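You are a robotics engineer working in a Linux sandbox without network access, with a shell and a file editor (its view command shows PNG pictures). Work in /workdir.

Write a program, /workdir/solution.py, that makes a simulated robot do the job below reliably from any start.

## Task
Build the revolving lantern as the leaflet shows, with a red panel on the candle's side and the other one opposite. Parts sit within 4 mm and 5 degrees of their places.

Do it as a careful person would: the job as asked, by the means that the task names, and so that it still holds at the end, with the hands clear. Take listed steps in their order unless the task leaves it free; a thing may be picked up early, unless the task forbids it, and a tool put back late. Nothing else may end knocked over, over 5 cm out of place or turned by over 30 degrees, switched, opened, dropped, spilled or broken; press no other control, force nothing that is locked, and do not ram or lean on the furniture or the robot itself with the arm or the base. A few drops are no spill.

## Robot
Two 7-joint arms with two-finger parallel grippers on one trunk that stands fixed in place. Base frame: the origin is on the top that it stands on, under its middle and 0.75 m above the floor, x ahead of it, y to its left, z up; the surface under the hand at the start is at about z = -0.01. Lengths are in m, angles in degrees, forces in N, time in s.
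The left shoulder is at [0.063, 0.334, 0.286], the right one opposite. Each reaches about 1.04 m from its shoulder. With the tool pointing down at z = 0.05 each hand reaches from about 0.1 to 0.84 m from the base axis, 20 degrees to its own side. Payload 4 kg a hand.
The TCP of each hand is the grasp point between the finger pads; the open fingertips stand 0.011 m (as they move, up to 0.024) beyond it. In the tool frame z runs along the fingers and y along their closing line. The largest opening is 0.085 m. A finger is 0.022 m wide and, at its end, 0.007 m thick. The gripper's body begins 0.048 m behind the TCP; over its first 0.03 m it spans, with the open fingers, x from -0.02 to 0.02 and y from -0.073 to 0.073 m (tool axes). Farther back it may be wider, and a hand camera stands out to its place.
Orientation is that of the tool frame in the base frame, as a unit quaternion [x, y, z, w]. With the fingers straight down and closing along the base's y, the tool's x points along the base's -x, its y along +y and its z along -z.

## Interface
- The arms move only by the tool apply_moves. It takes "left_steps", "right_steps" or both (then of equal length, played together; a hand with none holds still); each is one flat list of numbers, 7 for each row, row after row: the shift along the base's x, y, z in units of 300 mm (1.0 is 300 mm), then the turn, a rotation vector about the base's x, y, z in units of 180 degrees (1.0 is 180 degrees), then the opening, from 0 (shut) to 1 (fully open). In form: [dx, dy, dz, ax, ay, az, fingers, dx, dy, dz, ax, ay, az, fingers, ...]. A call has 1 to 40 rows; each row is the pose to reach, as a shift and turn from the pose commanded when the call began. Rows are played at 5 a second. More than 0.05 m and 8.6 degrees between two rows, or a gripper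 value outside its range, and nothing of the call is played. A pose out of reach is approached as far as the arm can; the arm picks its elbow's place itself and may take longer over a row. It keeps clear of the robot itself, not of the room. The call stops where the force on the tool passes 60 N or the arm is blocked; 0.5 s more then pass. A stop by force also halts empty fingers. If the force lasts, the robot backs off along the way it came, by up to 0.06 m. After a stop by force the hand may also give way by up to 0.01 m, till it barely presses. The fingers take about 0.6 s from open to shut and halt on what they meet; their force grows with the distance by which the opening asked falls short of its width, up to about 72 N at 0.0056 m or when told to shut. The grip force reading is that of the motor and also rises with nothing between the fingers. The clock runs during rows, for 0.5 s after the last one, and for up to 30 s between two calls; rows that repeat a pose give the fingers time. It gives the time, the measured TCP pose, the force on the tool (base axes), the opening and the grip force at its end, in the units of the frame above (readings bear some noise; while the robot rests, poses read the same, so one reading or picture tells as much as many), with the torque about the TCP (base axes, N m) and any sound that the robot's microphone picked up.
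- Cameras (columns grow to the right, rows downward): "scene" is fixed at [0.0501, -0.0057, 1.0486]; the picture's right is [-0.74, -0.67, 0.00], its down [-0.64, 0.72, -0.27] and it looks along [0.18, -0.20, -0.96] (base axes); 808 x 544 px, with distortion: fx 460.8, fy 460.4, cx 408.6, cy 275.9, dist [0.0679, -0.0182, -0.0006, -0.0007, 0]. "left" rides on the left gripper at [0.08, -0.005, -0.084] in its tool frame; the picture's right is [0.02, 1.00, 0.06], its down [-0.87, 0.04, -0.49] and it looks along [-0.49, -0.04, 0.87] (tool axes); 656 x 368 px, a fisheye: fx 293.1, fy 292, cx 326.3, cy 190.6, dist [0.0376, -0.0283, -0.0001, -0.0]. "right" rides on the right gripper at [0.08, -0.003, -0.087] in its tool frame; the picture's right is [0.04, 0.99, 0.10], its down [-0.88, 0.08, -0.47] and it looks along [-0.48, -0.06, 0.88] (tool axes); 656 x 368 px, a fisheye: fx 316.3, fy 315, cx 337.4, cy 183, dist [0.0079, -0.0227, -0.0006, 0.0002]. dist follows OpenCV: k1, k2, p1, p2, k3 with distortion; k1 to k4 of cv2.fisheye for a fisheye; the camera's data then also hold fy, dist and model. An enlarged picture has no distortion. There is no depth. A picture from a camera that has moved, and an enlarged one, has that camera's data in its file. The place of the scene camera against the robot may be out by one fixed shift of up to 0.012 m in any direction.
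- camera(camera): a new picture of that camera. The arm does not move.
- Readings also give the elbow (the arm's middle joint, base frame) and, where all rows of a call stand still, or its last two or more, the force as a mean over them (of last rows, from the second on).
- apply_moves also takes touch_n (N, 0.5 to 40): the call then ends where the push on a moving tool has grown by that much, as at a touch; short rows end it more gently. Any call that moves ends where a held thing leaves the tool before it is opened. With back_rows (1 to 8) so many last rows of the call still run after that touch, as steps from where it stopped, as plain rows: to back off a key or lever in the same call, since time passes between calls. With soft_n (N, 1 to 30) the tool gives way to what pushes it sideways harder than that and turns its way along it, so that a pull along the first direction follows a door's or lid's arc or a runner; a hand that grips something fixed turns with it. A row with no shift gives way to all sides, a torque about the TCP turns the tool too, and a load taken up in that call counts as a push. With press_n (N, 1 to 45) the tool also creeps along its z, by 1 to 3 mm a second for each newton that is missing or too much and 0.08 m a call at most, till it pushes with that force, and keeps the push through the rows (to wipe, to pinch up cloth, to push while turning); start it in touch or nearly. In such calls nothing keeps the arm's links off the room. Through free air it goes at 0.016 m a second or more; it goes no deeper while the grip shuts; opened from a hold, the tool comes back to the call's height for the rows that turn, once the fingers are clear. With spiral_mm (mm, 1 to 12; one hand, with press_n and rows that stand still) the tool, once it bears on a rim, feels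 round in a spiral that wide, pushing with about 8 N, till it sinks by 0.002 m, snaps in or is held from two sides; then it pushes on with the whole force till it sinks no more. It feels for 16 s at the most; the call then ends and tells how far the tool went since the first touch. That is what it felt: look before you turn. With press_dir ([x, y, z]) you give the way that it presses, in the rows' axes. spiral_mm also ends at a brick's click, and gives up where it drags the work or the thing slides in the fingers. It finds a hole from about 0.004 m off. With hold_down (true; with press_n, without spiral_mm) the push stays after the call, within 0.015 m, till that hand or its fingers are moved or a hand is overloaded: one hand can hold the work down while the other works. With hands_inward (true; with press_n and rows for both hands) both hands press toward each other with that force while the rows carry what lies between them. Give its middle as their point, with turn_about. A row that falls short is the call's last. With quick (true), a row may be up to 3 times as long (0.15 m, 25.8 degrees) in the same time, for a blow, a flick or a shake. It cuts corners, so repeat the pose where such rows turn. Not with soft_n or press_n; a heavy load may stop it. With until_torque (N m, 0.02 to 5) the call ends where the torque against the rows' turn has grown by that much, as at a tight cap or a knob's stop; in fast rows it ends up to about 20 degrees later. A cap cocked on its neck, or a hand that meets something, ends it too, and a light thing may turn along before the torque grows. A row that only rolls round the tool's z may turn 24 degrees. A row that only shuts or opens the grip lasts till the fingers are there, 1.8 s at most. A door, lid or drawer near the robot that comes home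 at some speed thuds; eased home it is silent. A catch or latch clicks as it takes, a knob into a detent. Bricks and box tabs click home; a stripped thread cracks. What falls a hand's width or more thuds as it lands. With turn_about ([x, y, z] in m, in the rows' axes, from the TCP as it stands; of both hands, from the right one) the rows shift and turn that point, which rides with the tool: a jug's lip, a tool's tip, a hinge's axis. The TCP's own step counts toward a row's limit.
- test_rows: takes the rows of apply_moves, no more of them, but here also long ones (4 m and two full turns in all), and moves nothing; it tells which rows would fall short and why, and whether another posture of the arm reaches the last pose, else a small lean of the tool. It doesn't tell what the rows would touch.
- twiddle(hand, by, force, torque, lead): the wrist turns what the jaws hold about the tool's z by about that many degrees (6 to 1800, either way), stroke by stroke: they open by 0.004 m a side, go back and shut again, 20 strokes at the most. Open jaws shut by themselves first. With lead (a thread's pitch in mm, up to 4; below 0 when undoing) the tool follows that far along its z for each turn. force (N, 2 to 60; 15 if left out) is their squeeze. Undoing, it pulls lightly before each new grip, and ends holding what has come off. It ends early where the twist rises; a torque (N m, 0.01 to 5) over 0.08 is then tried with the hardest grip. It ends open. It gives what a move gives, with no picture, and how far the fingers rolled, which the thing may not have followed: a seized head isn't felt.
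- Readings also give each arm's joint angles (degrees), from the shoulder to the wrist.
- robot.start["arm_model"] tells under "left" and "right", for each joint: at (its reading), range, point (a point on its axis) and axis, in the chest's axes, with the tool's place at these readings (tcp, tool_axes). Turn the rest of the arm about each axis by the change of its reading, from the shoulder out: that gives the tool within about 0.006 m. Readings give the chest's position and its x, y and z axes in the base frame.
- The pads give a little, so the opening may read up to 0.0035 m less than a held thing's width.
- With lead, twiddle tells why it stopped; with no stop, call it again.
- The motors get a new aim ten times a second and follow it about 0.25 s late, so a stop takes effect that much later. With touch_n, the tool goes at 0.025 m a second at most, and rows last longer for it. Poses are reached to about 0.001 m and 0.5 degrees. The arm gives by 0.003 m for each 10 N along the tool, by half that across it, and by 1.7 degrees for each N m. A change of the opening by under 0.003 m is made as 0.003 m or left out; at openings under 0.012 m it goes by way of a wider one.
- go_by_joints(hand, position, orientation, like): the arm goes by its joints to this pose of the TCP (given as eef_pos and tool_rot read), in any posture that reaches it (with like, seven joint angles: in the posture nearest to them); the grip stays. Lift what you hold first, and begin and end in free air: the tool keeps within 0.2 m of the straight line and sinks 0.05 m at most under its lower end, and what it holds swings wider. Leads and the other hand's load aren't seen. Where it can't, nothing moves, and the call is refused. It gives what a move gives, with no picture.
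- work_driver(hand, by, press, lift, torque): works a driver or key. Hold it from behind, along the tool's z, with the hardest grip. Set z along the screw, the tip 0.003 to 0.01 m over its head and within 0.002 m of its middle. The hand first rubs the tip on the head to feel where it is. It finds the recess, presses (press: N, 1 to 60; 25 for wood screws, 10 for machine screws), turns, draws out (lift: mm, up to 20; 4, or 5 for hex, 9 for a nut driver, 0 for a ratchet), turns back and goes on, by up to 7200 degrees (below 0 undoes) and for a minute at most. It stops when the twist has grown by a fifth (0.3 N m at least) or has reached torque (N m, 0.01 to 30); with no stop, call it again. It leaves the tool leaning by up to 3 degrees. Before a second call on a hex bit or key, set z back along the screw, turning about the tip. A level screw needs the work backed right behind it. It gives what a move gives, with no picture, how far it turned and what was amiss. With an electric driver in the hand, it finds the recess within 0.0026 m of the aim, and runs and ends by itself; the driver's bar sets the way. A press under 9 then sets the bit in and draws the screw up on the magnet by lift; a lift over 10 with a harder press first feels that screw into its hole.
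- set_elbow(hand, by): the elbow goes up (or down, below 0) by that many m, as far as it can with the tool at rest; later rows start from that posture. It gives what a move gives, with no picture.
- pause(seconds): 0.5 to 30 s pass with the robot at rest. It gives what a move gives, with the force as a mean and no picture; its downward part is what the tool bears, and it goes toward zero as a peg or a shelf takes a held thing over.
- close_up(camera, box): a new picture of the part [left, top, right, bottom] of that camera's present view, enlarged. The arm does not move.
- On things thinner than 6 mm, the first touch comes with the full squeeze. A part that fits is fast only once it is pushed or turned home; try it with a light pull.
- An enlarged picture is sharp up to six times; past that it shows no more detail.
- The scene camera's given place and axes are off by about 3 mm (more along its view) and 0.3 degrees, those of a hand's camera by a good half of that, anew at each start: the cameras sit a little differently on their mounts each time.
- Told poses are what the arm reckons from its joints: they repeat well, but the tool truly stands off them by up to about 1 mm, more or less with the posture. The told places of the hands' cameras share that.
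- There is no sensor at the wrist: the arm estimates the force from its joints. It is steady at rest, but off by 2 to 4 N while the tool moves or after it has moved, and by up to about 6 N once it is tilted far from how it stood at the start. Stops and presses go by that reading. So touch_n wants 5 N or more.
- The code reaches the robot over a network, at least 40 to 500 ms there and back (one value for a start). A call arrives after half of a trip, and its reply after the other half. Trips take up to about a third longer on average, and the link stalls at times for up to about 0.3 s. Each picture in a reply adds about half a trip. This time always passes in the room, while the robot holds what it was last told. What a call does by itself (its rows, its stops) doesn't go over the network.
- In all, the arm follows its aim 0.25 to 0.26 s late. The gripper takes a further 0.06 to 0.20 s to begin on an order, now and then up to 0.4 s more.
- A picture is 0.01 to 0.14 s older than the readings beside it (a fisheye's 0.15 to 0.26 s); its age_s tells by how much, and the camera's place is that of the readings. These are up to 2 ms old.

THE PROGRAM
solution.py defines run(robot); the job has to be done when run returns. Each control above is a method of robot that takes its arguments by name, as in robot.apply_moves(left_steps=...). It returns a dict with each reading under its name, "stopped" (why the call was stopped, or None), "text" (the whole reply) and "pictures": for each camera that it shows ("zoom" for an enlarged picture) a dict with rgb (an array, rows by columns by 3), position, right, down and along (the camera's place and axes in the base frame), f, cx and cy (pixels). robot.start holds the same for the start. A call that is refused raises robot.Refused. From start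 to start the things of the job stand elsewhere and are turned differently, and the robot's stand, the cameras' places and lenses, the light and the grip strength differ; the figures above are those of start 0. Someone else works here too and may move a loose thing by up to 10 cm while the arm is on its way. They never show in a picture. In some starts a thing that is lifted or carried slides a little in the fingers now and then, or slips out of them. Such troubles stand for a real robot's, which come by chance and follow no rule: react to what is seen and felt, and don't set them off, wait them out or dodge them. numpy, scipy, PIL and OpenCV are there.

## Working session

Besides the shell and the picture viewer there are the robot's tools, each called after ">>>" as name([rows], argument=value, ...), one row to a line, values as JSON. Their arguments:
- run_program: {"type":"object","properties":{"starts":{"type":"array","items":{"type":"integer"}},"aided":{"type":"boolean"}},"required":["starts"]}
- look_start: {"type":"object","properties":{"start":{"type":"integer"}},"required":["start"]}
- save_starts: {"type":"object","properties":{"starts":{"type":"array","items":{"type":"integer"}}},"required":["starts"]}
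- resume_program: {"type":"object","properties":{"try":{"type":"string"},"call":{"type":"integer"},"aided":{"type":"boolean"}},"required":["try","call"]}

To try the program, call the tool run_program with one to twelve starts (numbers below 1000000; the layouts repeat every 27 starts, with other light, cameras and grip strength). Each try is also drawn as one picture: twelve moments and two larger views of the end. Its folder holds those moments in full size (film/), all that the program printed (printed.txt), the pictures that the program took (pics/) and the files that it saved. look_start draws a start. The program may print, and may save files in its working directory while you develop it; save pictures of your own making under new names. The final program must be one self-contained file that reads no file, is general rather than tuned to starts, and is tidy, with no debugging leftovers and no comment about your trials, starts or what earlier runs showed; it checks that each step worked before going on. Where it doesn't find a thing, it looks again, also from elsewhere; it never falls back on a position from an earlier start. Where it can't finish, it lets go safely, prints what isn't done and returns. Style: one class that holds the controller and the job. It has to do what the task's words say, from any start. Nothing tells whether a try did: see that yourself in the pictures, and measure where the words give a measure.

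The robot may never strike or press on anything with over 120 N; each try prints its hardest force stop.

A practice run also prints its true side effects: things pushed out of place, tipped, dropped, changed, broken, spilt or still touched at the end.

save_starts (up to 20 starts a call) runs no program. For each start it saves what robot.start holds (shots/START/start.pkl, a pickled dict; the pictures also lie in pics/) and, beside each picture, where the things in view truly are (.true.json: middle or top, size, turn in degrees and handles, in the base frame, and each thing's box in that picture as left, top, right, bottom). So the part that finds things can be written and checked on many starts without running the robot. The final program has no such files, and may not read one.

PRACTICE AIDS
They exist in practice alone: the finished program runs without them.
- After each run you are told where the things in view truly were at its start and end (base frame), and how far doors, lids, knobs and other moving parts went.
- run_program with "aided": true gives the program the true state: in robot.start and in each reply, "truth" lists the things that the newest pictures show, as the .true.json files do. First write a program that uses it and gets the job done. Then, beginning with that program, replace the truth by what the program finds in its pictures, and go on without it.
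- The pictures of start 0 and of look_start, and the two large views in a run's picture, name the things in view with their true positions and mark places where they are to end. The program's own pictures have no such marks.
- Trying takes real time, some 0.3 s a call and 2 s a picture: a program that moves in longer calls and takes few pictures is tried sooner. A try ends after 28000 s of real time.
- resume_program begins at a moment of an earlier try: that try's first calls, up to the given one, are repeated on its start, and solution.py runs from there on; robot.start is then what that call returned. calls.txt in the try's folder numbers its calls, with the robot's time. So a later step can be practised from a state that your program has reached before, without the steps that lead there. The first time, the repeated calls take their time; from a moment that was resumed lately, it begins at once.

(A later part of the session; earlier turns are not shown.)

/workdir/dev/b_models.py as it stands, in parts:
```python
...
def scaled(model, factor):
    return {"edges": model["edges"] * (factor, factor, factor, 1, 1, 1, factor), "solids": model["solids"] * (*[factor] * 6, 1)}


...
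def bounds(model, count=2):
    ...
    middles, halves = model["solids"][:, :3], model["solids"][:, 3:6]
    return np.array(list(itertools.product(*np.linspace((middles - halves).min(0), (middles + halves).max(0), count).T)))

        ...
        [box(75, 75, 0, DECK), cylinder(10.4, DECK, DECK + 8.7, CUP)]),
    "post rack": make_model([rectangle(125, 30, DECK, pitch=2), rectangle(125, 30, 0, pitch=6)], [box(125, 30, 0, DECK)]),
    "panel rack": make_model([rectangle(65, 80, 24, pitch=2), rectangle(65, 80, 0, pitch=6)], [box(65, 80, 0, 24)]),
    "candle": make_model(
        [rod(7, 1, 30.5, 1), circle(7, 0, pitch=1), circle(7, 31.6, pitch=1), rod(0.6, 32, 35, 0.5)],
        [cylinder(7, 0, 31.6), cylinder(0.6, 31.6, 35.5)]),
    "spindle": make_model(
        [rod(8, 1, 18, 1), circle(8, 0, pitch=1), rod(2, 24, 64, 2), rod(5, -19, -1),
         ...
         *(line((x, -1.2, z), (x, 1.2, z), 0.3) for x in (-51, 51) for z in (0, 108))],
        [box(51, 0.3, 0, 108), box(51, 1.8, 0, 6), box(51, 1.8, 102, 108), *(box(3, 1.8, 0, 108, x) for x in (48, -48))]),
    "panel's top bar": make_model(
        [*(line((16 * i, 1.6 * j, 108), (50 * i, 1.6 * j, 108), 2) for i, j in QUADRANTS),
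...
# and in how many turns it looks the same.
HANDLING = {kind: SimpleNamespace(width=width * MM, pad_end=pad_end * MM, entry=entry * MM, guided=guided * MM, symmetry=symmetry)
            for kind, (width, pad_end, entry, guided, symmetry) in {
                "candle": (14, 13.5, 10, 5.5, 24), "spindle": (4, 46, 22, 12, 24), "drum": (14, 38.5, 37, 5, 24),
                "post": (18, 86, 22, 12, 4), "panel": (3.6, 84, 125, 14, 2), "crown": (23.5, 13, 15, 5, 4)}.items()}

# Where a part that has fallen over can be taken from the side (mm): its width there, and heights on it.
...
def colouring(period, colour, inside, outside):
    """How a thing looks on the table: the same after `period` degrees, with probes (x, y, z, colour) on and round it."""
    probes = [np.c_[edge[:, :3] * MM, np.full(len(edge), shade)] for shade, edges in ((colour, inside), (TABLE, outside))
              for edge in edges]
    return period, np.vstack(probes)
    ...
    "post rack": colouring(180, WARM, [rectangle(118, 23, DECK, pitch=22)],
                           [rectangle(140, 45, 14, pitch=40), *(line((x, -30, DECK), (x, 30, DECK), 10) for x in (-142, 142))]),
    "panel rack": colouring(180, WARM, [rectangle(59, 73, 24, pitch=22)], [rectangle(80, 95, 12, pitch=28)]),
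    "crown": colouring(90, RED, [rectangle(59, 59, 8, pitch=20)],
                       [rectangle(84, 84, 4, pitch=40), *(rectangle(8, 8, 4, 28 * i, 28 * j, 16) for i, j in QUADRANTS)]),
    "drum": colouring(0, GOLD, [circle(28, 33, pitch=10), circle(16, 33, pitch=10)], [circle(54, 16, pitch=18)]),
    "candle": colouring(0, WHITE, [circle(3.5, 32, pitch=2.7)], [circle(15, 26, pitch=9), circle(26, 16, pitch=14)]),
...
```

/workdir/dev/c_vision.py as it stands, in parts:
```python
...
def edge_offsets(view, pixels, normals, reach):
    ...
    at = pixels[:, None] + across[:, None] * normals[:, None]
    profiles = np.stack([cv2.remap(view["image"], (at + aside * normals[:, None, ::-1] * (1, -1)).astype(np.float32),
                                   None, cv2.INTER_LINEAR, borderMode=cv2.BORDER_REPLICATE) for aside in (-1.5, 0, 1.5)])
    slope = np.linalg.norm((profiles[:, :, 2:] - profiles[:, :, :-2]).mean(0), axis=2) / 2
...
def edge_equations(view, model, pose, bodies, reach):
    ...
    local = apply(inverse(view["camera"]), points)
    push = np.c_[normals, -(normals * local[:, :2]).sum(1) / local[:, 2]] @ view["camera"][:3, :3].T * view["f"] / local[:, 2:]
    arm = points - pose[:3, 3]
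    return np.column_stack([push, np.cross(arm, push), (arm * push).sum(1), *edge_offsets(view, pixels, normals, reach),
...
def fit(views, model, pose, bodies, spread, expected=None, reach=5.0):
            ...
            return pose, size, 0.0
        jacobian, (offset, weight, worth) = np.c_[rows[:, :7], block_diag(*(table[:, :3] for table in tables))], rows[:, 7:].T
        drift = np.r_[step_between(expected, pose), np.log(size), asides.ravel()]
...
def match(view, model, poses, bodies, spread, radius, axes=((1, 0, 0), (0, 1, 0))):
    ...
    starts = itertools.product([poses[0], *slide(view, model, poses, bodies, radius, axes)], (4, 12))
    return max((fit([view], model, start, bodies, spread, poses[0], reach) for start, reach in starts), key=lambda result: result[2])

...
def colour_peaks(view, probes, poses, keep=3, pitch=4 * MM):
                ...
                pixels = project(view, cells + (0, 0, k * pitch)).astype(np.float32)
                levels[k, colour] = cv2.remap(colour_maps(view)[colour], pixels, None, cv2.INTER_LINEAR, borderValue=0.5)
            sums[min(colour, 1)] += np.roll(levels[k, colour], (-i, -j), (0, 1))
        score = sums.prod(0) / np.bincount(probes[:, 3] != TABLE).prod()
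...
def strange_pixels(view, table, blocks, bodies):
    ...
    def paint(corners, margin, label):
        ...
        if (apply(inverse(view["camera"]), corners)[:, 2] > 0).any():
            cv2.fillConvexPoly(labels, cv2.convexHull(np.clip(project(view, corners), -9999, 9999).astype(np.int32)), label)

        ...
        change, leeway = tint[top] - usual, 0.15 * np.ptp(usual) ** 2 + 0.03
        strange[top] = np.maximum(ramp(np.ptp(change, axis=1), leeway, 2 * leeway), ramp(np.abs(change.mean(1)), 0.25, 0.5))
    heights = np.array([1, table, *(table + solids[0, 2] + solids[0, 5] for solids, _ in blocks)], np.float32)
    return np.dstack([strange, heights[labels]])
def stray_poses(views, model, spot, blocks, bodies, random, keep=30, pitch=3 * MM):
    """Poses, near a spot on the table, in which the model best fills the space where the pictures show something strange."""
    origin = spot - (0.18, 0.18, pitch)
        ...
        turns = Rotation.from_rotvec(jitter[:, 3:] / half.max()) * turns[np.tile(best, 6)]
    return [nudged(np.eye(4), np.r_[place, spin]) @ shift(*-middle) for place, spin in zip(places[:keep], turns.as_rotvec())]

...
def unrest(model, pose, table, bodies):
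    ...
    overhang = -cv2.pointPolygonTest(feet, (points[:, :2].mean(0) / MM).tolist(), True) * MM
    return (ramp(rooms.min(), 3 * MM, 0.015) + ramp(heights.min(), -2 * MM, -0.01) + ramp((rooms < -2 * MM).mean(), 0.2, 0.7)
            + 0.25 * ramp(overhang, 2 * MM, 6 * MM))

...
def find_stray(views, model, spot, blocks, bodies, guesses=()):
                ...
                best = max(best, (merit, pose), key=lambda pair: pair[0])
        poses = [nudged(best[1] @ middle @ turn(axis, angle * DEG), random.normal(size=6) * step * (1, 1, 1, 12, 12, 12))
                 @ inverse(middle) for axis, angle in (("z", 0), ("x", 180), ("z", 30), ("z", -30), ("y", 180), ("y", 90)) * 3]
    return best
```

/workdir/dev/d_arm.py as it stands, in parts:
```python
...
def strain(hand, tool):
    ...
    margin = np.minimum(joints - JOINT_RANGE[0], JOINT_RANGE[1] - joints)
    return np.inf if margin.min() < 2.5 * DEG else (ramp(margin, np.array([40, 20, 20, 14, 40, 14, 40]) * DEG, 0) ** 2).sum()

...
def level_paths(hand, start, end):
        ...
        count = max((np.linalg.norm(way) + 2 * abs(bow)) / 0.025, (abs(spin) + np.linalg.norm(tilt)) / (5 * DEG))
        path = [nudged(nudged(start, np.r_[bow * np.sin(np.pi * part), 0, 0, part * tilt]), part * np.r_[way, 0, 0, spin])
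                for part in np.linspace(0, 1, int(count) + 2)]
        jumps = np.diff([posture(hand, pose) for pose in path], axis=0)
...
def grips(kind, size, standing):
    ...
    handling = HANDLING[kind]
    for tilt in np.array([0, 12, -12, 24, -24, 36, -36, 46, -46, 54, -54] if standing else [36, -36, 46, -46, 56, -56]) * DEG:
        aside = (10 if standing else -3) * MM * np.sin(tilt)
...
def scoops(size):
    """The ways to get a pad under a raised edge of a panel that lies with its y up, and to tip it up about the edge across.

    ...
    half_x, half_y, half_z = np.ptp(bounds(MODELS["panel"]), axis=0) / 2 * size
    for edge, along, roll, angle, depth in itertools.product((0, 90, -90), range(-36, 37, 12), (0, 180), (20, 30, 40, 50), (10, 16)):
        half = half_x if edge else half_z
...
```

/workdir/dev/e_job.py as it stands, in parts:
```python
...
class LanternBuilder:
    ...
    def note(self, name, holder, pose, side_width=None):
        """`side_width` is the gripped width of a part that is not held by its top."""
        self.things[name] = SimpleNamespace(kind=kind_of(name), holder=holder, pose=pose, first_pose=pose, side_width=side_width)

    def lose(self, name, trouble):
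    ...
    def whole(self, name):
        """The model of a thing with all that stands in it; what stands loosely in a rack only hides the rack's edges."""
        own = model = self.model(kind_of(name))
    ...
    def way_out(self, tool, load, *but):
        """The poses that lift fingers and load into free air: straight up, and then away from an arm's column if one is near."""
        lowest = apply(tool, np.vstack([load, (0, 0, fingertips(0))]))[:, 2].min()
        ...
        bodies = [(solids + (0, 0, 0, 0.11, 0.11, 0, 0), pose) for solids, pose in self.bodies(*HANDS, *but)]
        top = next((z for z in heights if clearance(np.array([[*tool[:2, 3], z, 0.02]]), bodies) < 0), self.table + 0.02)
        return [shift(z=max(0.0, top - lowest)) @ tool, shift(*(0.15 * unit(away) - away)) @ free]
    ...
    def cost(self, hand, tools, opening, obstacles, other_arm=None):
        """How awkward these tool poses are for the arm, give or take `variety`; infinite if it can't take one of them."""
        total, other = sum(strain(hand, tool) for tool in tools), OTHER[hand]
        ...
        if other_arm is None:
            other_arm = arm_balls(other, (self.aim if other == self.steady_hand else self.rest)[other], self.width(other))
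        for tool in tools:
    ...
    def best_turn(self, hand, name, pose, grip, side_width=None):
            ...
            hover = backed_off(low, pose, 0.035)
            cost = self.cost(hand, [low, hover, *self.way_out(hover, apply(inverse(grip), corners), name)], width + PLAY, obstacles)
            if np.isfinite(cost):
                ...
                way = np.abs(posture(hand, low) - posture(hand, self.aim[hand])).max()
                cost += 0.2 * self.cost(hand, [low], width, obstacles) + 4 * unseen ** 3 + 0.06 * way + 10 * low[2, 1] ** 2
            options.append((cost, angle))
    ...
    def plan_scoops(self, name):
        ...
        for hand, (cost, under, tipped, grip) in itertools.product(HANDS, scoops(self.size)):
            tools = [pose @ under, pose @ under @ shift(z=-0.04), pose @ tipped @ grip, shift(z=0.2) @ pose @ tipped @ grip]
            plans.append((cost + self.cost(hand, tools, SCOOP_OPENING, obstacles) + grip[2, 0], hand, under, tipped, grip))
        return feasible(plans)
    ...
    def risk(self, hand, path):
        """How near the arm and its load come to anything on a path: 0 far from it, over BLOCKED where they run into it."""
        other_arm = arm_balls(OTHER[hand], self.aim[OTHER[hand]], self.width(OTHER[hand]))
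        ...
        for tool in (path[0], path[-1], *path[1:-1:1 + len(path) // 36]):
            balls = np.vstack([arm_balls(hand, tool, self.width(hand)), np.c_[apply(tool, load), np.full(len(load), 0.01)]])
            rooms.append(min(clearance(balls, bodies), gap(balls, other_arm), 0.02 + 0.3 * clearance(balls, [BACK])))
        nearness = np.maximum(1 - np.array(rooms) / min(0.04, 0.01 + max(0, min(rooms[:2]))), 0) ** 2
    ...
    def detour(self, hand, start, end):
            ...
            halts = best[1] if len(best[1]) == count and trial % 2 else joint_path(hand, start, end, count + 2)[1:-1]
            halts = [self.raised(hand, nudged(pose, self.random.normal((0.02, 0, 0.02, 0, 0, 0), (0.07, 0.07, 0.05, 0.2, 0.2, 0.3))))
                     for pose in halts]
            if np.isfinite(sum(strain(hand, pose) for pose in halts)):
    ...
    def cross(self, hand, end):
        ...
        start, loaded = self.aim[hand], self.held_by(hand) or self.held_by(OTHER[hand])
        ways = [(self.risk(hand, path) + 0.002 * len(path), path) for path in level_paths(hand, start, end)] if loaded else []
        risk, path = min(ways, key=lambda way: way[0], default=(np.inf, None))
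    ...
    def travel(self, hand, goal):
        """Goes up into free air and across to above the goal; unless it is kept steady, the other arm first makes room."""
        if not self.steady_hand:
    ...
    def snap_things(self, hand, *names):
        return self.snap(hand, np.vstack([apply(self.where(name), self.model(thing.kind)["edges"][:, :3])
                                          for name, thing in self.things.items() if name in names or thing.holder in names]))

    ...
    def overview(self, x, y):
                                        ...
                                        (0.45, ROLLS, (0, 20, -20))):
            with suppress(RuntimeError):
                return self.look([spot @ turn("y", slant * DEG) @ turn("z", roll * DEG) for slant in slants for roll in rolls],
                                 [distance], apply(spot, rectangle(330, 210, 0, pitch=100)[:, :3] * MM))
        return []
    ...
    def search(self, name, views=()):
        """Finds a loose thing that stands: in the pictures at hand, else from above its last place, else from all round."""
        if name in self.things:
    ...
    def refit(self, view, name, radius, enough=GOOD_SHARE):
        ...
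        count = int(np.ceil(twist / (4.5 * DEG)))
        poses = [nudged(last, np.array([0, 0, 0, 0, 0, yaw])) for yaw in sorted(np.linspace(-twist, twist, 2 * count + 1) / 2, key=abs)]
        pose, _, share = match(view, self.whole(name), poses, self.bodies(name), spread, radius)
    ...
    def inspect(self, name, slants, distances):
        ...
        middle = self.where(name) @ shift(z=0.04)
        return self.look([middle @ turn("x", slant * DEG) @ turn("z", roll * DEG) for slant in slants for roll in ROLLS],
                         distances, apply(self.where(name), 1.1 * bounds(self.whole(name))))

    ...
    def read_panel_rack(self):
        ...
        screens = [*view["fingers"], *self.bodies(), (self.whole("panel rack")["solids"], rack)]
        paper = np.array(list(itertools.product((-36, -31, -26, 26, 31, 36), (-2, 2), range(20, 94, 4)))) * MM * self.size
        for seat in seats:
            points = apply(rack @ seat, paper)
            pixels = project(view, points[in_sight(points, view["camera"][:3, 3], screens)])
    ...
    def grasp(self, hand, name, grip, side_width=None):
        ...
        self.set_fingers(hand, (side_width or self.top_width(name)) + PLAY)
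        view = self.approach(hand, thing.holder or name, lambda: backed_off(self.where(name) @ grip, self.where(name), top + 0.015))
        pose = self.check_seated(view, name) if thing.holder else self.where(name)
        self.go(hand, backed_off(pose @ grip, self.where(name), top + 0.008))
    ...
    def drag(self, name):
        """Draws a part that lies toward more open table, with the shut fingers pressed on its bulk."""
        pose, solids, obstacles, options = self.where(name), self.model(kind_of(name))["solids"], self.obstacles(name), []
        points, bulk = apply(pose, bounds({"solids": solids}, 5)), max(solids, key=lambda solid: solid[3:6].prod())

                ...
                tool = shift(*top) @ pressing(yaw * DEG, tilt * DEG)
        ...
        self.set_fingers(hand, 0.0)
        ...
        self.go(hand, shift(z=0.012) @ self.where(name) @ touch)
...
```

```bash
cd /workdir && cat > tmp/tidy.py <<'EOF'
exec(open('/workdir/tmp/ed.py').read())
B,C,D,E='b_models.py','c_vision.py','d_arm.py','e_job.py'
sub(B,'''1, 1, 1, factor), "solids": model''','''1, 1, 1, factor),
            "solids": model''')
sub(B,'''    return np.array(list(itertools.product(*np.linspace((middles - halves).min(0), (middles + halves).max(0), count).T)))''',
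'''    ticks = np.linspace((middles - halves).min(0), (middles + halves).max(0), count)
    return np.array(list(itertools.product(*ticks.T)))''')
sub(B,'''    "post rack": make_model([rectangle(125, 30, DECK, pitch=2), rectangle(125, 30, 0, pitch=6)], [box(125, 30, 0, DECK)]),
    "panel rack": make_model([rectangle(65, 80, 24, pitch=2), rectangle(65, 80, 0, pitch=6)], [box(65, 80, 0, 24)]),''',
'''    "post rack": make_model(
        [rectangle(125, 30, DECK, pitch=2), rectangle(125, 30, 0, pitch=6)],
        [box(125, 30, 0, DECK)]),
    "panel rack": make_model(
        [rectangle(65, 80, 24, pitch=2), rectangle(65, 80, 0, pitch=6)],
        [box(65, 80, 0, 24)]),''')
sub(B,'''box(51, 1.8, 102, 108), *(box(3''','''box(51, 1.8, 102, 108),
         *(box(3''')
sub(B,'''HANDLING = {kind: SimpleNamespace(width=width * MM, pad_end=pad_end * MM, entry=entry * MM, guided=guided * MM, symmetry=symmetry)
            for kind, (width, pad_end, entry, guided, symmetry) in {
                "candle": (14, 13.5, 10, 5.5, 24), "spindle": (4, 46, 22, 12, 24), "drum": (14, 38.5, 37, 5, 24),
                "post": (18, 86, 22, 12, 4), "panel": (3.6, 84, 125, 14, 2), "crown": (23.5, 13, 15, 5, 4)}.items()}''',
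'''HANDLING = {
    kind: SimpleNamespace(width=width * MM, pad_end=pad_end * MM, entry=entry * MM, guided=guided * MM, symmetry=turns)
    for kind, (width, pad_end, entry, guided, turns) in {
        "candle": (14, 13.5, 10, 5.5, 24), "spindle": (4, 46, 22, 12, 24), "drum": (14, 38.5, 37, 5, 24),
        "post": (18, 86, 22, 12, 4), "panel": (3.6, 84, 125, 14, 2), "crown": (23.5, 13, 15, 5, 4)}.items()}''')
sub(B,'''"""How a thing looks on the table: the same after `period` degrees, with probes (x, y, z, colour) on and round it."""
    probes = [np.c_[edge[:, :3] * MM, np.full(len(edge), shade)] for shade, edges in ((colour, inside), (TABLE, outside))
              for edge in edges]''','''"""How a thing looks on the table: the same every `period` degrees; probes (x, y, z, colour) on and round it."""
    probes = [np.c_[edge[:, :3] * MM, np.full(len(edge), shade)]
              for shade, edges in ((colour, inside), (TABLE, outside)) for edge in edges]''')
sub(B,'''[rectangle(140, 45, 14, pitch=40), *(line''','''[rectangle(140, 45, 14, pitch=40),
                            *(line''')
sub(B,'''[rectangle(84, 84, 4, pitch=40), *(rect''','''[rectangle(84, 84, 4, pitch=40),
                        *(rect''')

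sub(C,'''    profiles = np.stack([cv2.remap(view["image"], (at + aside * normals[:, None, ::-1] * (1, -1)).astype(np.float32),
                                   None, cv2.INTER_LINEAR, borderMode=cv2.BORDER_REPLICATE) for aside in (-1.5, 0, 1.5)])''',
'''    along = normals[:, None, ::-1] * (1, -1)
    profiles = np.stack([cv2.remap(view["image"], (at + aside * along).astype(np.float32), None, cv2.INTER_LINEAR,
                                   borderMode=cv2.BORDER_REPLICATE) for aside in (-1.5, 0, 1.5)])''')
sub(C,'''    push = np.c_[normals, -(normals * local[:, :2]).sum(1) / local[:, 2]] @ view["camera"][:3, :3].T * view["f"] / local[:, 2:]''',
'''    push = np.c_[normals, -(normals * local[:, :2]).sum(1) / local[:, 2]]
    push = push @ view["camera"][:3, :3].T * view["f"] / local[:, 2:]''')
sub(C,'''        jacobian, (offset, weight, worth) = np.c_[rows[:, :7], block_diag(*(table[:, :3] for table in tables))], rows[:, 7:].T''',
'''        jacobian = np.c_[rows[:, :7], block_diag(*(table[:, :3] for table in tables))]
        offset, weight, worth = rows[:, 7:].T''')
sub(C,'''    return max((fit([view], model, start, bodies, spread, poses[0], reach) for start, reach in starts), key=lambda result: result[2])''',
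'''    fits = [fit([view], model, start, bodies, spread, poses[0], reach) for start, reach in starts]
    return max(fits, key=lambda result: result[2])''')
sub(C,'''cv2.remap(colour_maps(view)[colour], pixels, None, cv2.INTER_LINEAR, borderValue=0.5)''','''cv2.remap(colour_maps(view)[colour], pixels, None, cv2.INTER_LINEAR,
                                              borderValue=0.5)''')
sub(C,'''            cv2.fillConvexPoly(labels, cv2.convexHull(np.clip(project(view, corners), -9999, 9999).astype(np.int32)), label)''',
'''            pixels = np.clip(project(view, corners), -9999, 9999).astype(np.int32)
            cv2.fillConvexPoly(labels, cv2.convexHull(pixels), label)''')
sub(C,'''leeway, 2 * leeway), ramp(np.abs''','''leeway, 2 * leeway),
                                  ramp(np.abs''')
sub(C,'''"""Poses, near a spot on the table, in which the model best fills the space where the pictures show something strange."""''',
'''"""Poses near a spot in which the model best fills the space where the pictures show something strange."""''')
sub(C,'''    return [nudged(np.eye(4), np.r_[place, spin]) @ shift(*-middle) for place, spin in zip(places[:keep], turns.as_rotvec())]''',
'''    return [nudged(np.eye(4), step) @ shift(*-middle) for step in np.c_[places, turns.as_rotvec()][:keep]]''')
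sub(C,''' + ramp((rooms < -2 * MM).mean(), 0.2, 0.7)
            + 0.25''','''
            + ramp((rooms < -2 * MM).mean(), 0.2, 0.7) + 0.25''')
sub(C,'''        poses = [nudged(best[1] @ middle @ turn(axis, angle * DEG), random.normal(size=6) * step * (1, 1, 1, 12, 12, 12))
                 @ inverse(middle) for axis, angle in (("z", 0), ("x", 180), ("z", 30), ("z", -30), ("y", 180), ("y", 90)) * 3]''',
'''        flips = [best[1] @ middle @ turn(axis, angle * DEG) for axis, angle in zip("zxzzyy", (0, 180, 30, -30, 180, 90))]
        poses = [nudged(flip, random.normal(size=6) * step * (1, 1, 1, 12, 12, 12)) @ inverse(middle)
                 for flip in 3 * flips]'''.replace('''turn(axis, angle * DEG) for axis, angle in zip("zxzzyy", (0, 180, 30, -30, 180, 90))]''','''turn(axis, angle * DEG)
                 for axis, angle in (("z", 0), ("x", 180), ("z", 30), ("z", -30), ("y", 180), ("y", 90))]'''))

sub(D,'''    return np.inf if margin.min() < 2.5 * DEG else (ramp(margin, np.array([40, 20, 20, 14, 40, 14, 40]) * DEG, 0) ** 2).sum()''',
'''    ample = np.array([40, 20, 20, 14, 40, 14, 40]) * DEG
    return np.inf if margin.min() < 2.5 * DEG else (ramp(margin, ample, 0) ** 2).sum()''')
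sub(D,'''0, 0, part * tilt]), part * np.r_[way, 0, 0, spin])
                for part''','''0, 0, part * tilt]),
                       part * np.r_[way, 0, 0, spin]) for part''')
sub(D,'''    for tilt in np.array([0, 12, -12, 24, -24, 36, -36, 46, -46, 54, -54] if standing else [36, -36, 46, -46, 56, -56]) * DEG:''',
'''    tilts = (0, 12, -12, 24, -24, 36, -36, 46, -46, 54, -54) if standing else (36, -36, 46, -46, 56, -56)
    for tilt in np.array(tilts) * DEG:''')
sub(D,'''"""The ways to get a pad under a raised edge of a panel that lies with its y up, and to tip it up about the edge across.''',
'''"""The ways to get a pad under a raised edge of a panel that lies with its y up, and tip it about the edge across.''')
sub(D,'''    for edge, along, roll, angle, depth in itertools.product((0, 90, -90), range(-36, 37, 12), (0, 180), (20, 30, 40, 50), (10, 16)):''',
'''    choices = (0, 90, -90), range(-36, 37, 12), (0, 180), (20, 30, 40, 50), (10, 16)
    for edge, along, roll, angle, depth in itertools.product(*choices):''')

sub(E,'''pose=pose, first_pose=pose, side_width=side_width)''','''pose=pose, first_pose=pose,
                                            side_width=side_width)''')
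sub(E,'''"""The model of a thing with all that stands in it; what stands loosely in a rack only hides the rack's edges."""''',
'''"""The model of a thing with all that stands in it; what stands loosely in a rack only hides its edges."""''')
sub(E,'''"""The poses that lift fingers and load into free air: straight up, and then away from an arm's column if one is near."""''',
'''"""The poses that lift fingers and load into free air: up, then away from an arm's column if one is near."""''')
sub(E,'''        top = next((z for z in heights if clearance(np.array([[*tool[:2, 3], z, 0.02]]), bodies) < 0), self.table + 0.02)''',
'''        crowded = (z for z in heights if clearance(np.array([[*tool[:2, 3], z, 0.02]]), bodies) < 0)
        top = next(crowded, self.table + 0.02)''')
sub(E,'''"""How awkward these tool poses are for the arm, give or take `variety`; infinite if it can't take one of them."""''',
'''"""How awkward these tool poses are for the arm, give or take `variety`; infinite if one can't be taken."""''')
sub(E,'''            other_arm = arm_balls(other, (self.aim if other == self.steady_hand else self.rest)[other], self.width(other))''',
'''            other_tool = self.aim[other] if other == self.steady_hand else self.rest[other]
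            other_arm = arm_balls(other, other_tool, self.width(other))''')
sub(E,'''            cost = self.cost(hand, [low, hover, *self.way_out(hover, apply(inverse(grip), corners), name)], width + PLAY, obstacles)''',
'''            tools = [low, hover, *self.way_out(hover, apply(inverse(grip), corners), name)]
            cost = self.cost(hand, tools, width + PLAY, obstacles)''')
sub(E,'''                cost += 0.2 * self.cost(hand, [low], width, obstacles) + 4 * unseen ** 3 + 0.06 * way + 10 * low[2, 1] ** 2''',
'''                shutting = self.cost(hand, [low], width, obstacles)
                cost += 0.2 * shutting + 4 * unseen ** 3 + 0.06 * way + 10 * low[2, 1] ** 2''')
sub(E,'''            tools = [pose @ under, pose @ under @ shift(z=-0.04), pose @ tipped @ grip, shift(z=0.2) @ pose @ tipped @ grip]
            plans.append((cost + self.cost(hand, tools, SCOOP_OPENING, obstacles) + grip[2, 0], hand, under, tipped, grip))''',
'''            start, end = pose @ under, pose @ tipped @ grip
            effort = self.cost(hand, [start, start @ shift(z=-0.04), end, shift(z=0.2) @ end], SCOOP_OPENING, obstacles)
            plans.append((cost + effort + grip[2, 0], hand, under, tipped, grip))''')
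sub(E,'''"""How near the arm and its load come to anything on a path: 0 far from it, over BLOCKED where they run into it."""''',
'''"""How near arm and load come to anything on a path: 0 far from it, over BLOCKED where they run into it."""''')
sub(E,'''self.width(hand)), np.c_[apply(tool, load), np.full''','''self.width(hand)),
                               np.c_[apply(tool, load), np.full''')
sub(E,'''            halts = [self.raised(hand, nudged(pose, self.random.normal((0.02, 0, 0.02, 0, 0, 0), (0.07, 0.07, 0.05, 0.2, 0.2, 0.3))))
                     for pose in halts]''',
'''            jolts = self.random.normal((0.02, 0, 0.02, 0, 0, 0), (0.07, 0.07, 0.05, 0.2, 0.2, 0.3), (count, 6))
            halts = [self.raised(hand, nudged(pose, jolt)) for pose, jolt in zip(halts, jolts)]''')
sub(E,'''        ways = [(self.risk(hand, path) + 0.002 * len(path), path) for path in level_paths(hand, start, end)] if loaded else []''',
'''        paths = level_paths(hand, start, end) if loaded else ()
        ways = [(self.risk(hand, path) + 0.002 * len(path), path) for path in paths]''')
sub(E,'''"""Goes up into free air and across to above the goal; unless it is kept steady, the other arm first makes room."""''',
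'''"""Goes up into free air and across to above the goal; unless it is kept steady, the other arm makes room."""''')
sub(E,'''        return self.snap(hand, np.vstack([apply(self.where(name), self.model(thing.kind)["edges"][:, :3])
                                          for name, thing in self.things.items() if name in names or thing.holder in names]))''',
'''        points = [apply(self.where(name), self.model(thing.kind)["edges"][:, :3])
                  for name, thing in self.things.items() if name in names or thing.holder in names]
        return self.snap(hand, np.vstack(points))''')
sub(E,'''            with suppress(RuntimeError):
                return self.look([spot @ turn("y", slant * DEG) @ turn("z", roll * DEG) for slant in slants for roll in rolls],
                                 [distance], apply(spot, rectangle(330, 210, 0, pitch=100)[:, :3] * MM))''',
'''            sights = [spot @ turn("y", slant * DEG) @ turn("z", roll * DEG) for slant in slants for roll in rolls]
            with suppress(RuntimeError):
                return self.look(sights, [distance], apply(spot, rectangle(330, 210, 0, pitch=100)[:, :3] * MM))''')
sub(E,'''            with suppress(RuntimeError):
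                views += self.look([shift(*middle) @ turn("z", (side + aside) * DEG) @ turn("y", slant * DEG) @ turn("z", roll * DEG)
                                    for slant in (24, 12, 0) for aside in (0, 25, -25) for roll in ROLLS], [distance], points)''',
'''            sights = [shift(*middle) @ turn("z", (side + aside) * DEG) @ turn("y", slant * DEG) @ turn("z", roll * DEG)
                      for slant in (24, 12, 0) for aside in (0, 25, -25) for roll in ROLLS]
            with suppress(RuntimeError):
                views += self.look(sights, [distance], points)''')
sub(E,'''"""Finds a loose thing that stands: in the pictures at hand, else from above its last place, else from all round."""''',
'''"""Finds a loose thing that stands: in the pictures given or from above its last place, else from all round."""''')
sub(E,'''        poses = [nudged(last, np.array([0, 0, 0, 0, 0, yaw])) for yaw in sorted(np.linspace(-twist, twist, 2 * count + 1) / 2, key=abs)]''',
'''        yaws = sorted(np.linspace(-twist, twist, 2 * count + 1) / 2, key=abs)
        poses = [nudged(last, np.array([0, 0, 0, 0, 0, yaw])) for yaw in yaws]''')
sub(E,'''        return self.look([middle @ turn("x", slant * DEG) @ turn("z", roll * DEG) for slant in slants for roll in ROLLS],
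                         distances, apply(self.where(name), 1.1 * bounds(self.whole(name))))''',
'''        sights = [middle @ turn("x", slant * DEG) @ turn("z", roll * DEG) for slant in slants for roll in ROLLS]
        return self.look(sights, distances, apply(self.where(name), 1.1 * bounds(self.whole(name))))''')
sub(E,'''        paper = np.array(list(itertools.product((-36, -31, -26, 26, 31, 36), (-2, 2), range(20, 94, 4)))) * MM * self.size
        for seat in seats:
            points = apply(rack @ seat, paper)''','''        paper = np.array(list(itertools.product((-36, -31, -26, 26, 31, 36), (-2, 2), range(20, 94, 4)))) * MM
        for seat in seats:
            points = apply(rack @ seat, paper * self.size)''')
sub(E,'''thing.holder or name, lambda: backed_off''','''thing.holder or name,
                             lambda: backed_off''')
sub(E,'''        pose, solids, obstacles, options = self.where(name), self.model(kind_of(name))["solids"], self.obstacles(name), []
''','''        pose, solids = self.where(name), self.model(kind_of(name))["solids"]
        obstacles, options = self.obstacles(name), []
''')
sub(E,'''                effort = self.cost(hand, [tool, way @ tool, *self.way_out(shift(z=0.03) @ tool, self.load(hand))], 0, obstacles)''',
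'''                tools = [tool, way @ tool, *self.way_out(shift(z=0.03) @ tool, self.load(hand))]
                effort = self.cost(hand, tools, 0, obstacles)''')
sub(E,'''grip)[0], grip) for cost, grip in grips(thing.kind''','''grip)[0], grip)
                 for cost, grip in grips(thing.kind''')
sub(E,'''                effort = self.cost(taker, [tool @ meeting, tool @ meeting @ shift(z=-0.08)], self.top_width(name) + PLAY, obstacles,
                                   arm_balls(giver, tool, thing.side_width + PLAY))
                options.append((cost + effort + self.cost(giver, [tool, tool @ shift(z=-0.08)], thing.side_width, obstacles), tool))''',
'''                giving = self.cost(giver, [tool, tool @ back], thing.side_width, obstacles)
                taking = self.cost(taker, [tool @ meeting, tool @ meeting @ back], self.top_width(name) + PLAY,
                                   obstacles, arm_balls(giver, tool, thing.side_width + PLAY))
                options.append((cost + taking + giving, tool))''')
sub(E,'''        giver, taker = thing.holder, OTHER[thing.holder]
        plans''','''        giver, taker, back = thing.holder, OTHER[thing.holder], shift(z=-0.08)
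        plans''')
sub(E,'''        sights = [shift(*corners.mean(0)) @ turn("z", side * DEG) @ turn("y", slant * DEG) for slant in (75, 55, 35) for side in ROLLS]
        sights.sort(key=lambda sight: -min(abs(sight[:3, 2] @ tool[:3, 1]), 0.7) * in_sight(corners, apply(sight, (0, 0, 0.28)), fingers).mean())
        view, = self.look([sight @ turn("z", roll * DEG) for sight in sights for roll in ROLLS], [0.28], widened(corners))''',
'''
        def drawback(sight):
            seen = in_sight(corners, apply(sight, (0, 0, 0.28)), fingers).mean()
            return -min(abs(sight[:3, 2] @ tool[:3, 1]), 0.7) * seen

        sides = [shift(*corners.mean(0)) @ turn("z", side * DEG) @ turn("y", slant * DEG)
                 for slant in (75, 55, 35) for side in ROLLS]
        sights = [sight @ turn("z", roll * DEG) for sight in sorted(sides, key=drawback) for roll in ROLLS]
        view, = self.look(sights, [0.28], widened(corners))''')
sub(E,'''@ self.where(name) for angle in sorted(range(-24''','''@ self.where(name)
                 for angle in sorted(range(-24''')
sub(E,'''@ inverse(seat) for angle in (0, 1.3''','''@ inverse(seat)
                         for angle in (0, 1.3''')
sub(E,'''"""Picks a grip on a tight part, and a pose in which the other hand's shut fingers bear on the rack beside it."""''',
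'''"""Picks a grip on a tight part, and a pose in which the other hand's shut fingers bear on the rack."""''')
sub(E,'''"""Does an action; where it did not work, applies the remedy and does it again, in other ways if a trouble recurs."""''',
'''"""Does an action; where it fails, applies the remedy and repeats it, in other ways if a trouble recurs."""''')
EOF
python3 tmp/tidy.py && awk 'length>120 {print substr(FILENAME,5,1)":"FNR": "$0}' dev/[a-z]_*.py; ./mk.sh final; wc solution.py
cat > tmp/unused.py <<'EOF'
import ast,re,collections,builtins,symtable
s=open('/workdir/solution.py').read();t=ast.parse(s)
words=collections.Counter(re.findall(r'\w+',s))
for n in ast.walk(t):
    if isinstance(n,ast.FunctionDef):
        if words[n.name]<2: print('unused func',n.name)
        st={x.id for x in ast.walk(n) if isinstance(x,ast.Name) and isinstance(x.ctx,ast.Store)}|{a.arg for a in n.args.args}
        ld={x.id for x in ast.walk(n) if isinstance(x,ast.Name) and isinstance(x.ctx,ast.Load)}
        for v in st-ld-{'_','self'}: print('unused local',n.name,v)
top=symtable.symtable(s,'s','exec');G={x.get_name() for x in top.get_symbols() if x.is_assigned() or x.is_imported() or x.is_namespace()}
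for g in G:
    if words[g]<2: print('unused global',g)
def walk(tb):
    for x in tb.get_symbols():
        if x.is_global() and x.get_name() not in G and not hasattr(builtins,x.get_name()): print('undefined',tb.get_name(),x.get_name())
    for c in tb.get_children(): walk(c)
walk(top)
cls=[n for n in t.body if isinstance(n,ast.ClassDef)][0]
A={n.name for n in cls.body if isinstance(n,ast.FunctionDef)}|{x.attr for x in ast.walk(cls) if isinstance(x,ast.Attribute) and isinstance(x.ctx,ast.Store)}
for x in ast.walk(cls):
    if isinstance(x,ast.Attribute) and isinstance(x.value,ast.Name) and x.value.id=='self' and x.attr not in A: print('no attr',x.attr)
EOF
python3 tmp/unused.py; cat dev/dry.py | head -70; cat tmp/tstray.py; cat dev/sum.py
```

```text
 1817 12294 98873 solution.py
unused func __init__
# kinematic dry run of the whole job with a perfect fake robot:  dry.py first count [jitter]
exec(open('/workdir/dev/plantest.py').read().split("if __name__")[0])
class Fake:
    class Refused(Exception): pass
    def __init__(s,B): s.B=B;s.P={h:B.tool(h) for h in HANDS};s.w={h:.085 for h in HANDS};s.next=None
    def out(s,stopped=None):
        r=dict(stopped=stopped)
        for h in HANDS: r.update({h+'_eef_pos':s.P[h][:3,3],h+'_tool_rot':Rotation.from_matrix(s.P[h][:3,:3]).as_quat(),h+'_gripper_width':s.w[h],h+'_gripper_force':40,h+'_joint angles':posture(h,s.P[h])*JOINT_SIGNS[h]/DEG})
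        return r
    def apply_moves(s,**k):
        for h in HANDS:
            if h+'_steps' in k:
                R=np.array(k[h+'_steps']).reshape(-1,7);assert len(R)<=40
                Ps=[s.P[h]]+[nudged(s.P[h],r[:6]*([.3]*3+[np.pi]*3)) for r in R]
                for a,b in zip(Ps,Ps[1:]):
                    d=step_between(a,b);assert np.linalg.norm(d[:3])<=.05 and np.linalg.norm(d[3:])<=8.6*DEG,d
                if k.get('press_dir')==[0,0,1]: Ps[-1]=shift(z=.04)@Ps[-1]
                s.P[h]=Ps[-1];o=R[-1,6]*.085
                if o>0: s.w[h]=o;s.__dict__['shut'+h]=False
                elif not s.__dict__.get('shut'+h): s.w[h]=max(0,s.w[h]-.016) if s.w[h]<.05 and s.B.grasping else 0;s.__dict__['shut'+h]=True
        return s.out()
    def go_by_joints(s,hand,position,orientation,like):
        s.P[hand]=shift(*position);s.P[hand][:3,:3]=Rotation.from_quat(orientation).as_matrix();return s.out()
class Dry(LanternBuilder):
    grasping=False
    def snap(s,hand,points): return dict(hand=hand,tool=s.aim[hand])
    def refit(s,*a): return True
    def fit_held(s,*a): pass
    def check_seated(s,v,name,*a): return s.where(name)
    def rack_follows(s,hand,seat): return s.held_by(hand)==['post 4']
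    def grasp(s,hand,name,grip,*a,**k):
        s.grasping=True;super().grasp(hand,name,grip,*a,**k);s.grasping=False
        if abs(s.aim[hand][2,0])>.5: s.notes.append(f"{name[:2]}:{hand[0]}{np.degrees(np.arcsin(s.aim[hand][2,0])):.0f}")
    def feel_down(s,hand,goal,stride=.004):
        if s.opening[hand]==0 and not s.held_by(hand): s.move(hand,shift(z=.008)@goal);return .008
        return super().feel_down(hand,goal,stride)
    def feel_in(s,hand,goal,*g): s.go(hand,goal);return True
    def follow(s,hand,path):
        if path: s.chk(hand,path,'L')
        super().follow(hand,path)
    def swing(s,hand,goal):
        s.chk(hand,joint_path(hand,s.aim[hand],goal,14),'J');super().swing(hand,goal)
    def chk(s,hand,path,t):
        o=arm_balls(OTHER[hand],s.aim[OTHER[hand]],.08);ld=s.load(hand,6);r=[]
        for T in path[1:-1]:
            b=np.vstack([arm_balls(hand,T,s.width(hand)),np.c_[apply(T,ld),0*ld[:,0]]]);r.append((clearance(b,s.bodies(hand)),clearance(b,[STAND]),gap(b,o),clearance(b,[BACK])+.03))
        if t=='J' and len(ld): s.notes.append('(J)')
        if r and np.min(r)<.012: s.notes.append(f'{t}{np.rint(np.min(r,0)*1000).astype(int)}')
def dry(k,jit):
    B=from_truth(k%14);B.__class__=Dry;B.robot=Fake(B);B.notes=[];B.sorted_racks={'post rack','panel rack'};rng=np.random.default_rng(k)
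    if jit:
        f=rng.uniform(.93,1.075)/B.size;B.size*=f;dz=rng.uniform(-.012,.002)-B.table;B.table+=dz
        for t in B.things.values():
            t.pose=t.pose.copy()
            if t.holder: t.pose[:3,3]*=f
            else: t.pose[2,3]+=dz
    for n in B.held_by(None) if jit else ():
        for _ in range(30):
            P=nudged(B.where(n),np.r_[rng.uniform(-jit,jit,2),0,0,0,rng.uniform(-1,1)*(3 if n in('crown','base') else .3)])
            pts=apply(P,bounds(B.whole(n),7))
            if clearance(np.c_[pts,0*pts[:,0]],[STAND,*B.bodies(n)])>.012 and pts[:,0].max()<.45: B.note(n,None,P);break
    B.homes=dict(B.things);return B
if __name__=='__main__':
  a,n=int(sys.argv[1]),int(sys.argv[2]);jit=float(sys.argv[3]) if sys.argv[3:] else 0
  for k in range(a,a+n):
    B=dry(k,jit);t0=time.time()
    try:
        for h in HANDS: B.park(h)
        for sp in SURVEY: B.overview(*sp)
        for name,seat in B.steps():
# tstray.py run state stray : plan the recovery offline
exec(open('/workdir/dev/dry.py').read().split("\nif __name__")[0])
L=loadrun(sys.argv[1]);B=dry(0,0);B.__dict__.update(pickle.load(open(f'/workdir/runs/{sys.argv[1]}/state_{sys.argv[2]}.pkl','rb')))
for h in HANDS: B.robot.P[h]=B.aim[h];B.robot.w[h]=B.opening[h]
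B.readings.update(B.robot.out());S=L['strays'][int(sys.argv[3])];name=S['name'];th=B.things;B.things=B.homes;seat=dict(B.steps())[name];B.things=th
a=S['args'];S['res']=find_stray([getview(L,k) for k in S['views']],B.model(kind_of(name)),a[1],a[2],[*a[3][:-1],OFF_TABLE,STAND],*a[4:]);print('refind',S['res'][0])
P=S['res'][1];FLIP=shift(*bounds(B.model(kind_of(name))).mean(0))
if 'panel' in name and P[2,2]<-.5: P=P@FLIP@turn('y',np.pi)@inverse(FLIP)
B.note(name,None,P@turn('z',np.pi*(P[2,1]<0)));match=lambda v,m,p,*a:(p[0],1,1);B.grasping=True;B.check_load=lambda h:0;print(S['res'][1][:3,2:].T)
def shut(h,n,p,w=None): B.set_fingers(h,0.);B.readings[h+'_gripper_width']=B.robot.w[h]=w or B.top_width(n);B.note(n,h,inverse(B.aim[h])@p,w)
B.shut_on=shut
try: B.persist(lambda:B.carry(name,seat),tries=3)
except RuntimeError as e: print('FAIL',e)
print(B.notes)
import sys,re,glob
for pat in sys.argv[1:]:
  for d in sorted(glob.glob(f'/workdir/runs/{pat}')):
    out=[];cur=None;sh={}
    for l in open(d+'/log.txt'):
        w=l.split()
        if '=====' in l:
            m=re.search(r'===== (.*) call (\d+)',l);out.append(f"| {''.join(x[:2] for x in m[1].split())}@{m[2]}")
        elif 'fit#' in l:
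            m=re.search(r'fit#(\d+) v\d+ (\w+) (.*) share (\S+) size \S+ d \[(.*?)\] \[(.*?)\]',l);dd=[float(x) for x in m[5].split()];rr=[float(x) for x in m[6].split()]
            if m[2]=='fit_held':
                H=sh.setdefault('h',[]);H.append((float(m[4])-0.04*len(H),m,dd,rr))
                if len(H)<(3 if d.split("/")[-1]<"024" else 2): continue
                _,m,dd,rr=max(sh.pop('h'),key=lambda x:x[0])
            if m[2] in('fit_held','refit','fit_seated','calibrate','look_at_held') and not(m[2]=='fit_seated' and float(m[4])<0.35):
                if float(m[4])<0.6: out.append(f'low({m[2][-4:]}#{m[1]} {m[4]})')
                if m[2]!='calibrate' and (max(map(abs,dd))>(2.5 if m[2]!='fit_seated' else 1.5) or max(map(abs,rr[:2]))>2.5): out.append(f'mov({m[2][-4:]}#{m[1]} {" ".join(m[5].split())} r{max(map(abs,rr))})')
        elif ' feel_down ' in l and '0.0025 ->' in l: out.append(f"{w[2][0]}{float(l.split('->')[1].split()[0])*1000-3.5:.1f}")
        elif ' ! ' in l:
            t='!slip' if 'slipped' in l else '!'+' '.join(w[3:])
            if out[-1:]!=[t]: out.append(t)
        elif 'STOP' in l and 'as much as was asked' not in l: out.append('STOP@'+w[0]+l.split(':',1)[1][:32].rstrip())
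        elif 'measure_base ->' in l: out.append(f's{w[5]} z{w[7]}')
        elif 'stray#' in l: out.append('S'+w[1][5:]+'('+' '.join(l.split('merit')[1].replace('lean','').replace('. ',' ').replace('.]',']').split())+')')
        elif w[1:2] in(['scoop'],['hand_over'],['drag']): out.append(w[1][:5].upper())
        elif ' draw_out ' in l: out.append('drawn')
        elif re.match(r'\w*Error|.*Refused',l): out.append(l.strip()[:150])
        if re.match(r' *\d+\.\d ',l): T=w[0]
    print(d.split('/')[-1],T,' '.join(out))
```

```bash
cd /workdir && export OMP_NUM_THREADS=1 OPENBLAS_NUM_THREADS=1 && (time python3 dev/dry.py 0 2) 2>&1 | tail -8; head -12 dev/plantest.py; head -20 dev/lib.py; ls runs | tail -20
```

```text
0 re:r-36 37
1 J[ 47  11  45 267] 34

real	1m11.371s
user	1m10.075s
sys	0m1.280s
exec(open('/workdir/dev/lib.py').read())
def from_truth(k,jit=0,rng=None):
    st=pickle.load(open(f'/workdir/shots/{k}/start.pkl','rb'))
    B=LanternBuilder(SimpleNamespace(start=st))
    T=[]
    for f in glob.glob(f'/workdir/shots/{k}/pics/*.true.json'):
        for t in json.load(open(f))['things']:
            if not any(u['name']==t['name'] and u['centre']==t['centre'] for u in T): T.append(t)
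    g=lambda n:[t for t in T if t['name']==n]
    b=g('lantern base')[0];B.size=b['size'][0]/0.15;B.table=b['foot_top_z'][0]
    for n,tn,dy in(('base','lantern base',-90),('post rack','post rack',0),('panel rack','panel rack',0),('crown','lantern crown',0),('drum','fish drum',0),('candle','short candle',0)):
        if g(tn): t=g(tn)[0];B.note(n,None,shift(*t['centre'][:2],B.table)@turn('z',(t['yaw']+dy)*DEG))
import pickle,json,glob,os,sys,time
for _f in sorted(glob.glob('/workdir/dev/[a-z]_*.py')): exec(compile(open(_f).read(),_f,'exec'))
np.set_printoptions(precision=3,suppress=True,linewidth=170)
def campose(p):
    C=np.eye(4);C[:3,:3]=Rotation.from_matrix(np.array([p['right'],p['down'],p['along']]).T).as_matrix();C[:3,3]=p['position'];return C
def loadx(run,name):
    p=pickle.load(open(f'/workdir/runs/{run}/log.pkl','rb'))[name]
    p['rgb']=cv2.imread(f'/workdir/runs/{run}/{name}.png')[:,:,::-1]
    v=make_view(p,campose(p));v['raw']=p;v['rgb']=p['rgb'];return v
def draw(view,items,up=1):
    im=cv2.resize(np.ascontiguousarray(view['rgb'][:,:,::-1]),None,fx=up,fy=up,interpolation=cv2.INTER_CUBIC)
    for model,pose,bodies in items:
        pts,px,n=edges_in_view(view,model,pose,bodies)
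        if not len(px): continue
        o,w=edge_offsets(view,px,n,2.0)
        for p,oo,ww in zip(px,o,w):
            cv2.circle(im,tuple(np.rint(((p+0.5)*up-0.5)*8).astype(int)),9,(0,255,0) if abs(oo)<1.1 and ww>0.25 else (255,0,255),-1,cv2.LINE_AA,3)
    return im
def rectify(view,plane,x0,x1,y0,y1,res):
    xs=np.arange(x0,x1,res);ys=np.arange(y1,y0,-res)
023_start66
024_start54
025_start55
025_start57
025_start60
025_start61
025_start63
025_start67
025_start83
025_start85
026_start39
026_start64
026_start81
026_start86
027_start108
027_start113
027_start116
027_start91
027_start92
027_start93
```

```bash
cd /workdir && cat > tmp/main_drop2.py <<'EOF'
    B.survey();rng=np.random.default_rng(int(B.size*1e7));S=list(B.steps())
    pick={S[rng.integers(0,3)][0],S[rng.integers(3,6)][0],S[rng.integers(7,11)][0],'crown'}
    for name,seat in S:
        if name in pick: _DROP[:]=[name,rng.uniform(0.03,0.13),rng.uniform(-.002,.002)]
        try: B.build_in(name,seat)
        except RuntimeError as e:
            print(name,e);_DROP.clear();B.clear_hands()
    B.clear_hands()
EOF
cat > tmp/testdrop.sh <<'EOF'
./mk.sh "$(cat tmp/${1:-main_drop}.py)"; sed -i 's/tries=8/tries=5/; s/print(f"{trouble}; trying again")/pass/; s/enumerate(spots)/enumerate(spots[:4])/' solution.py
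EOF
bash tmp/testdrop.sh main_drop2; grep -n "spots\[:4\]\|tries=5" solution.py
```

```text
1278:        for index, spot in enumerate(spots[:4]):
1726:    def persist(self, action, remedy=None, tries=5):
```

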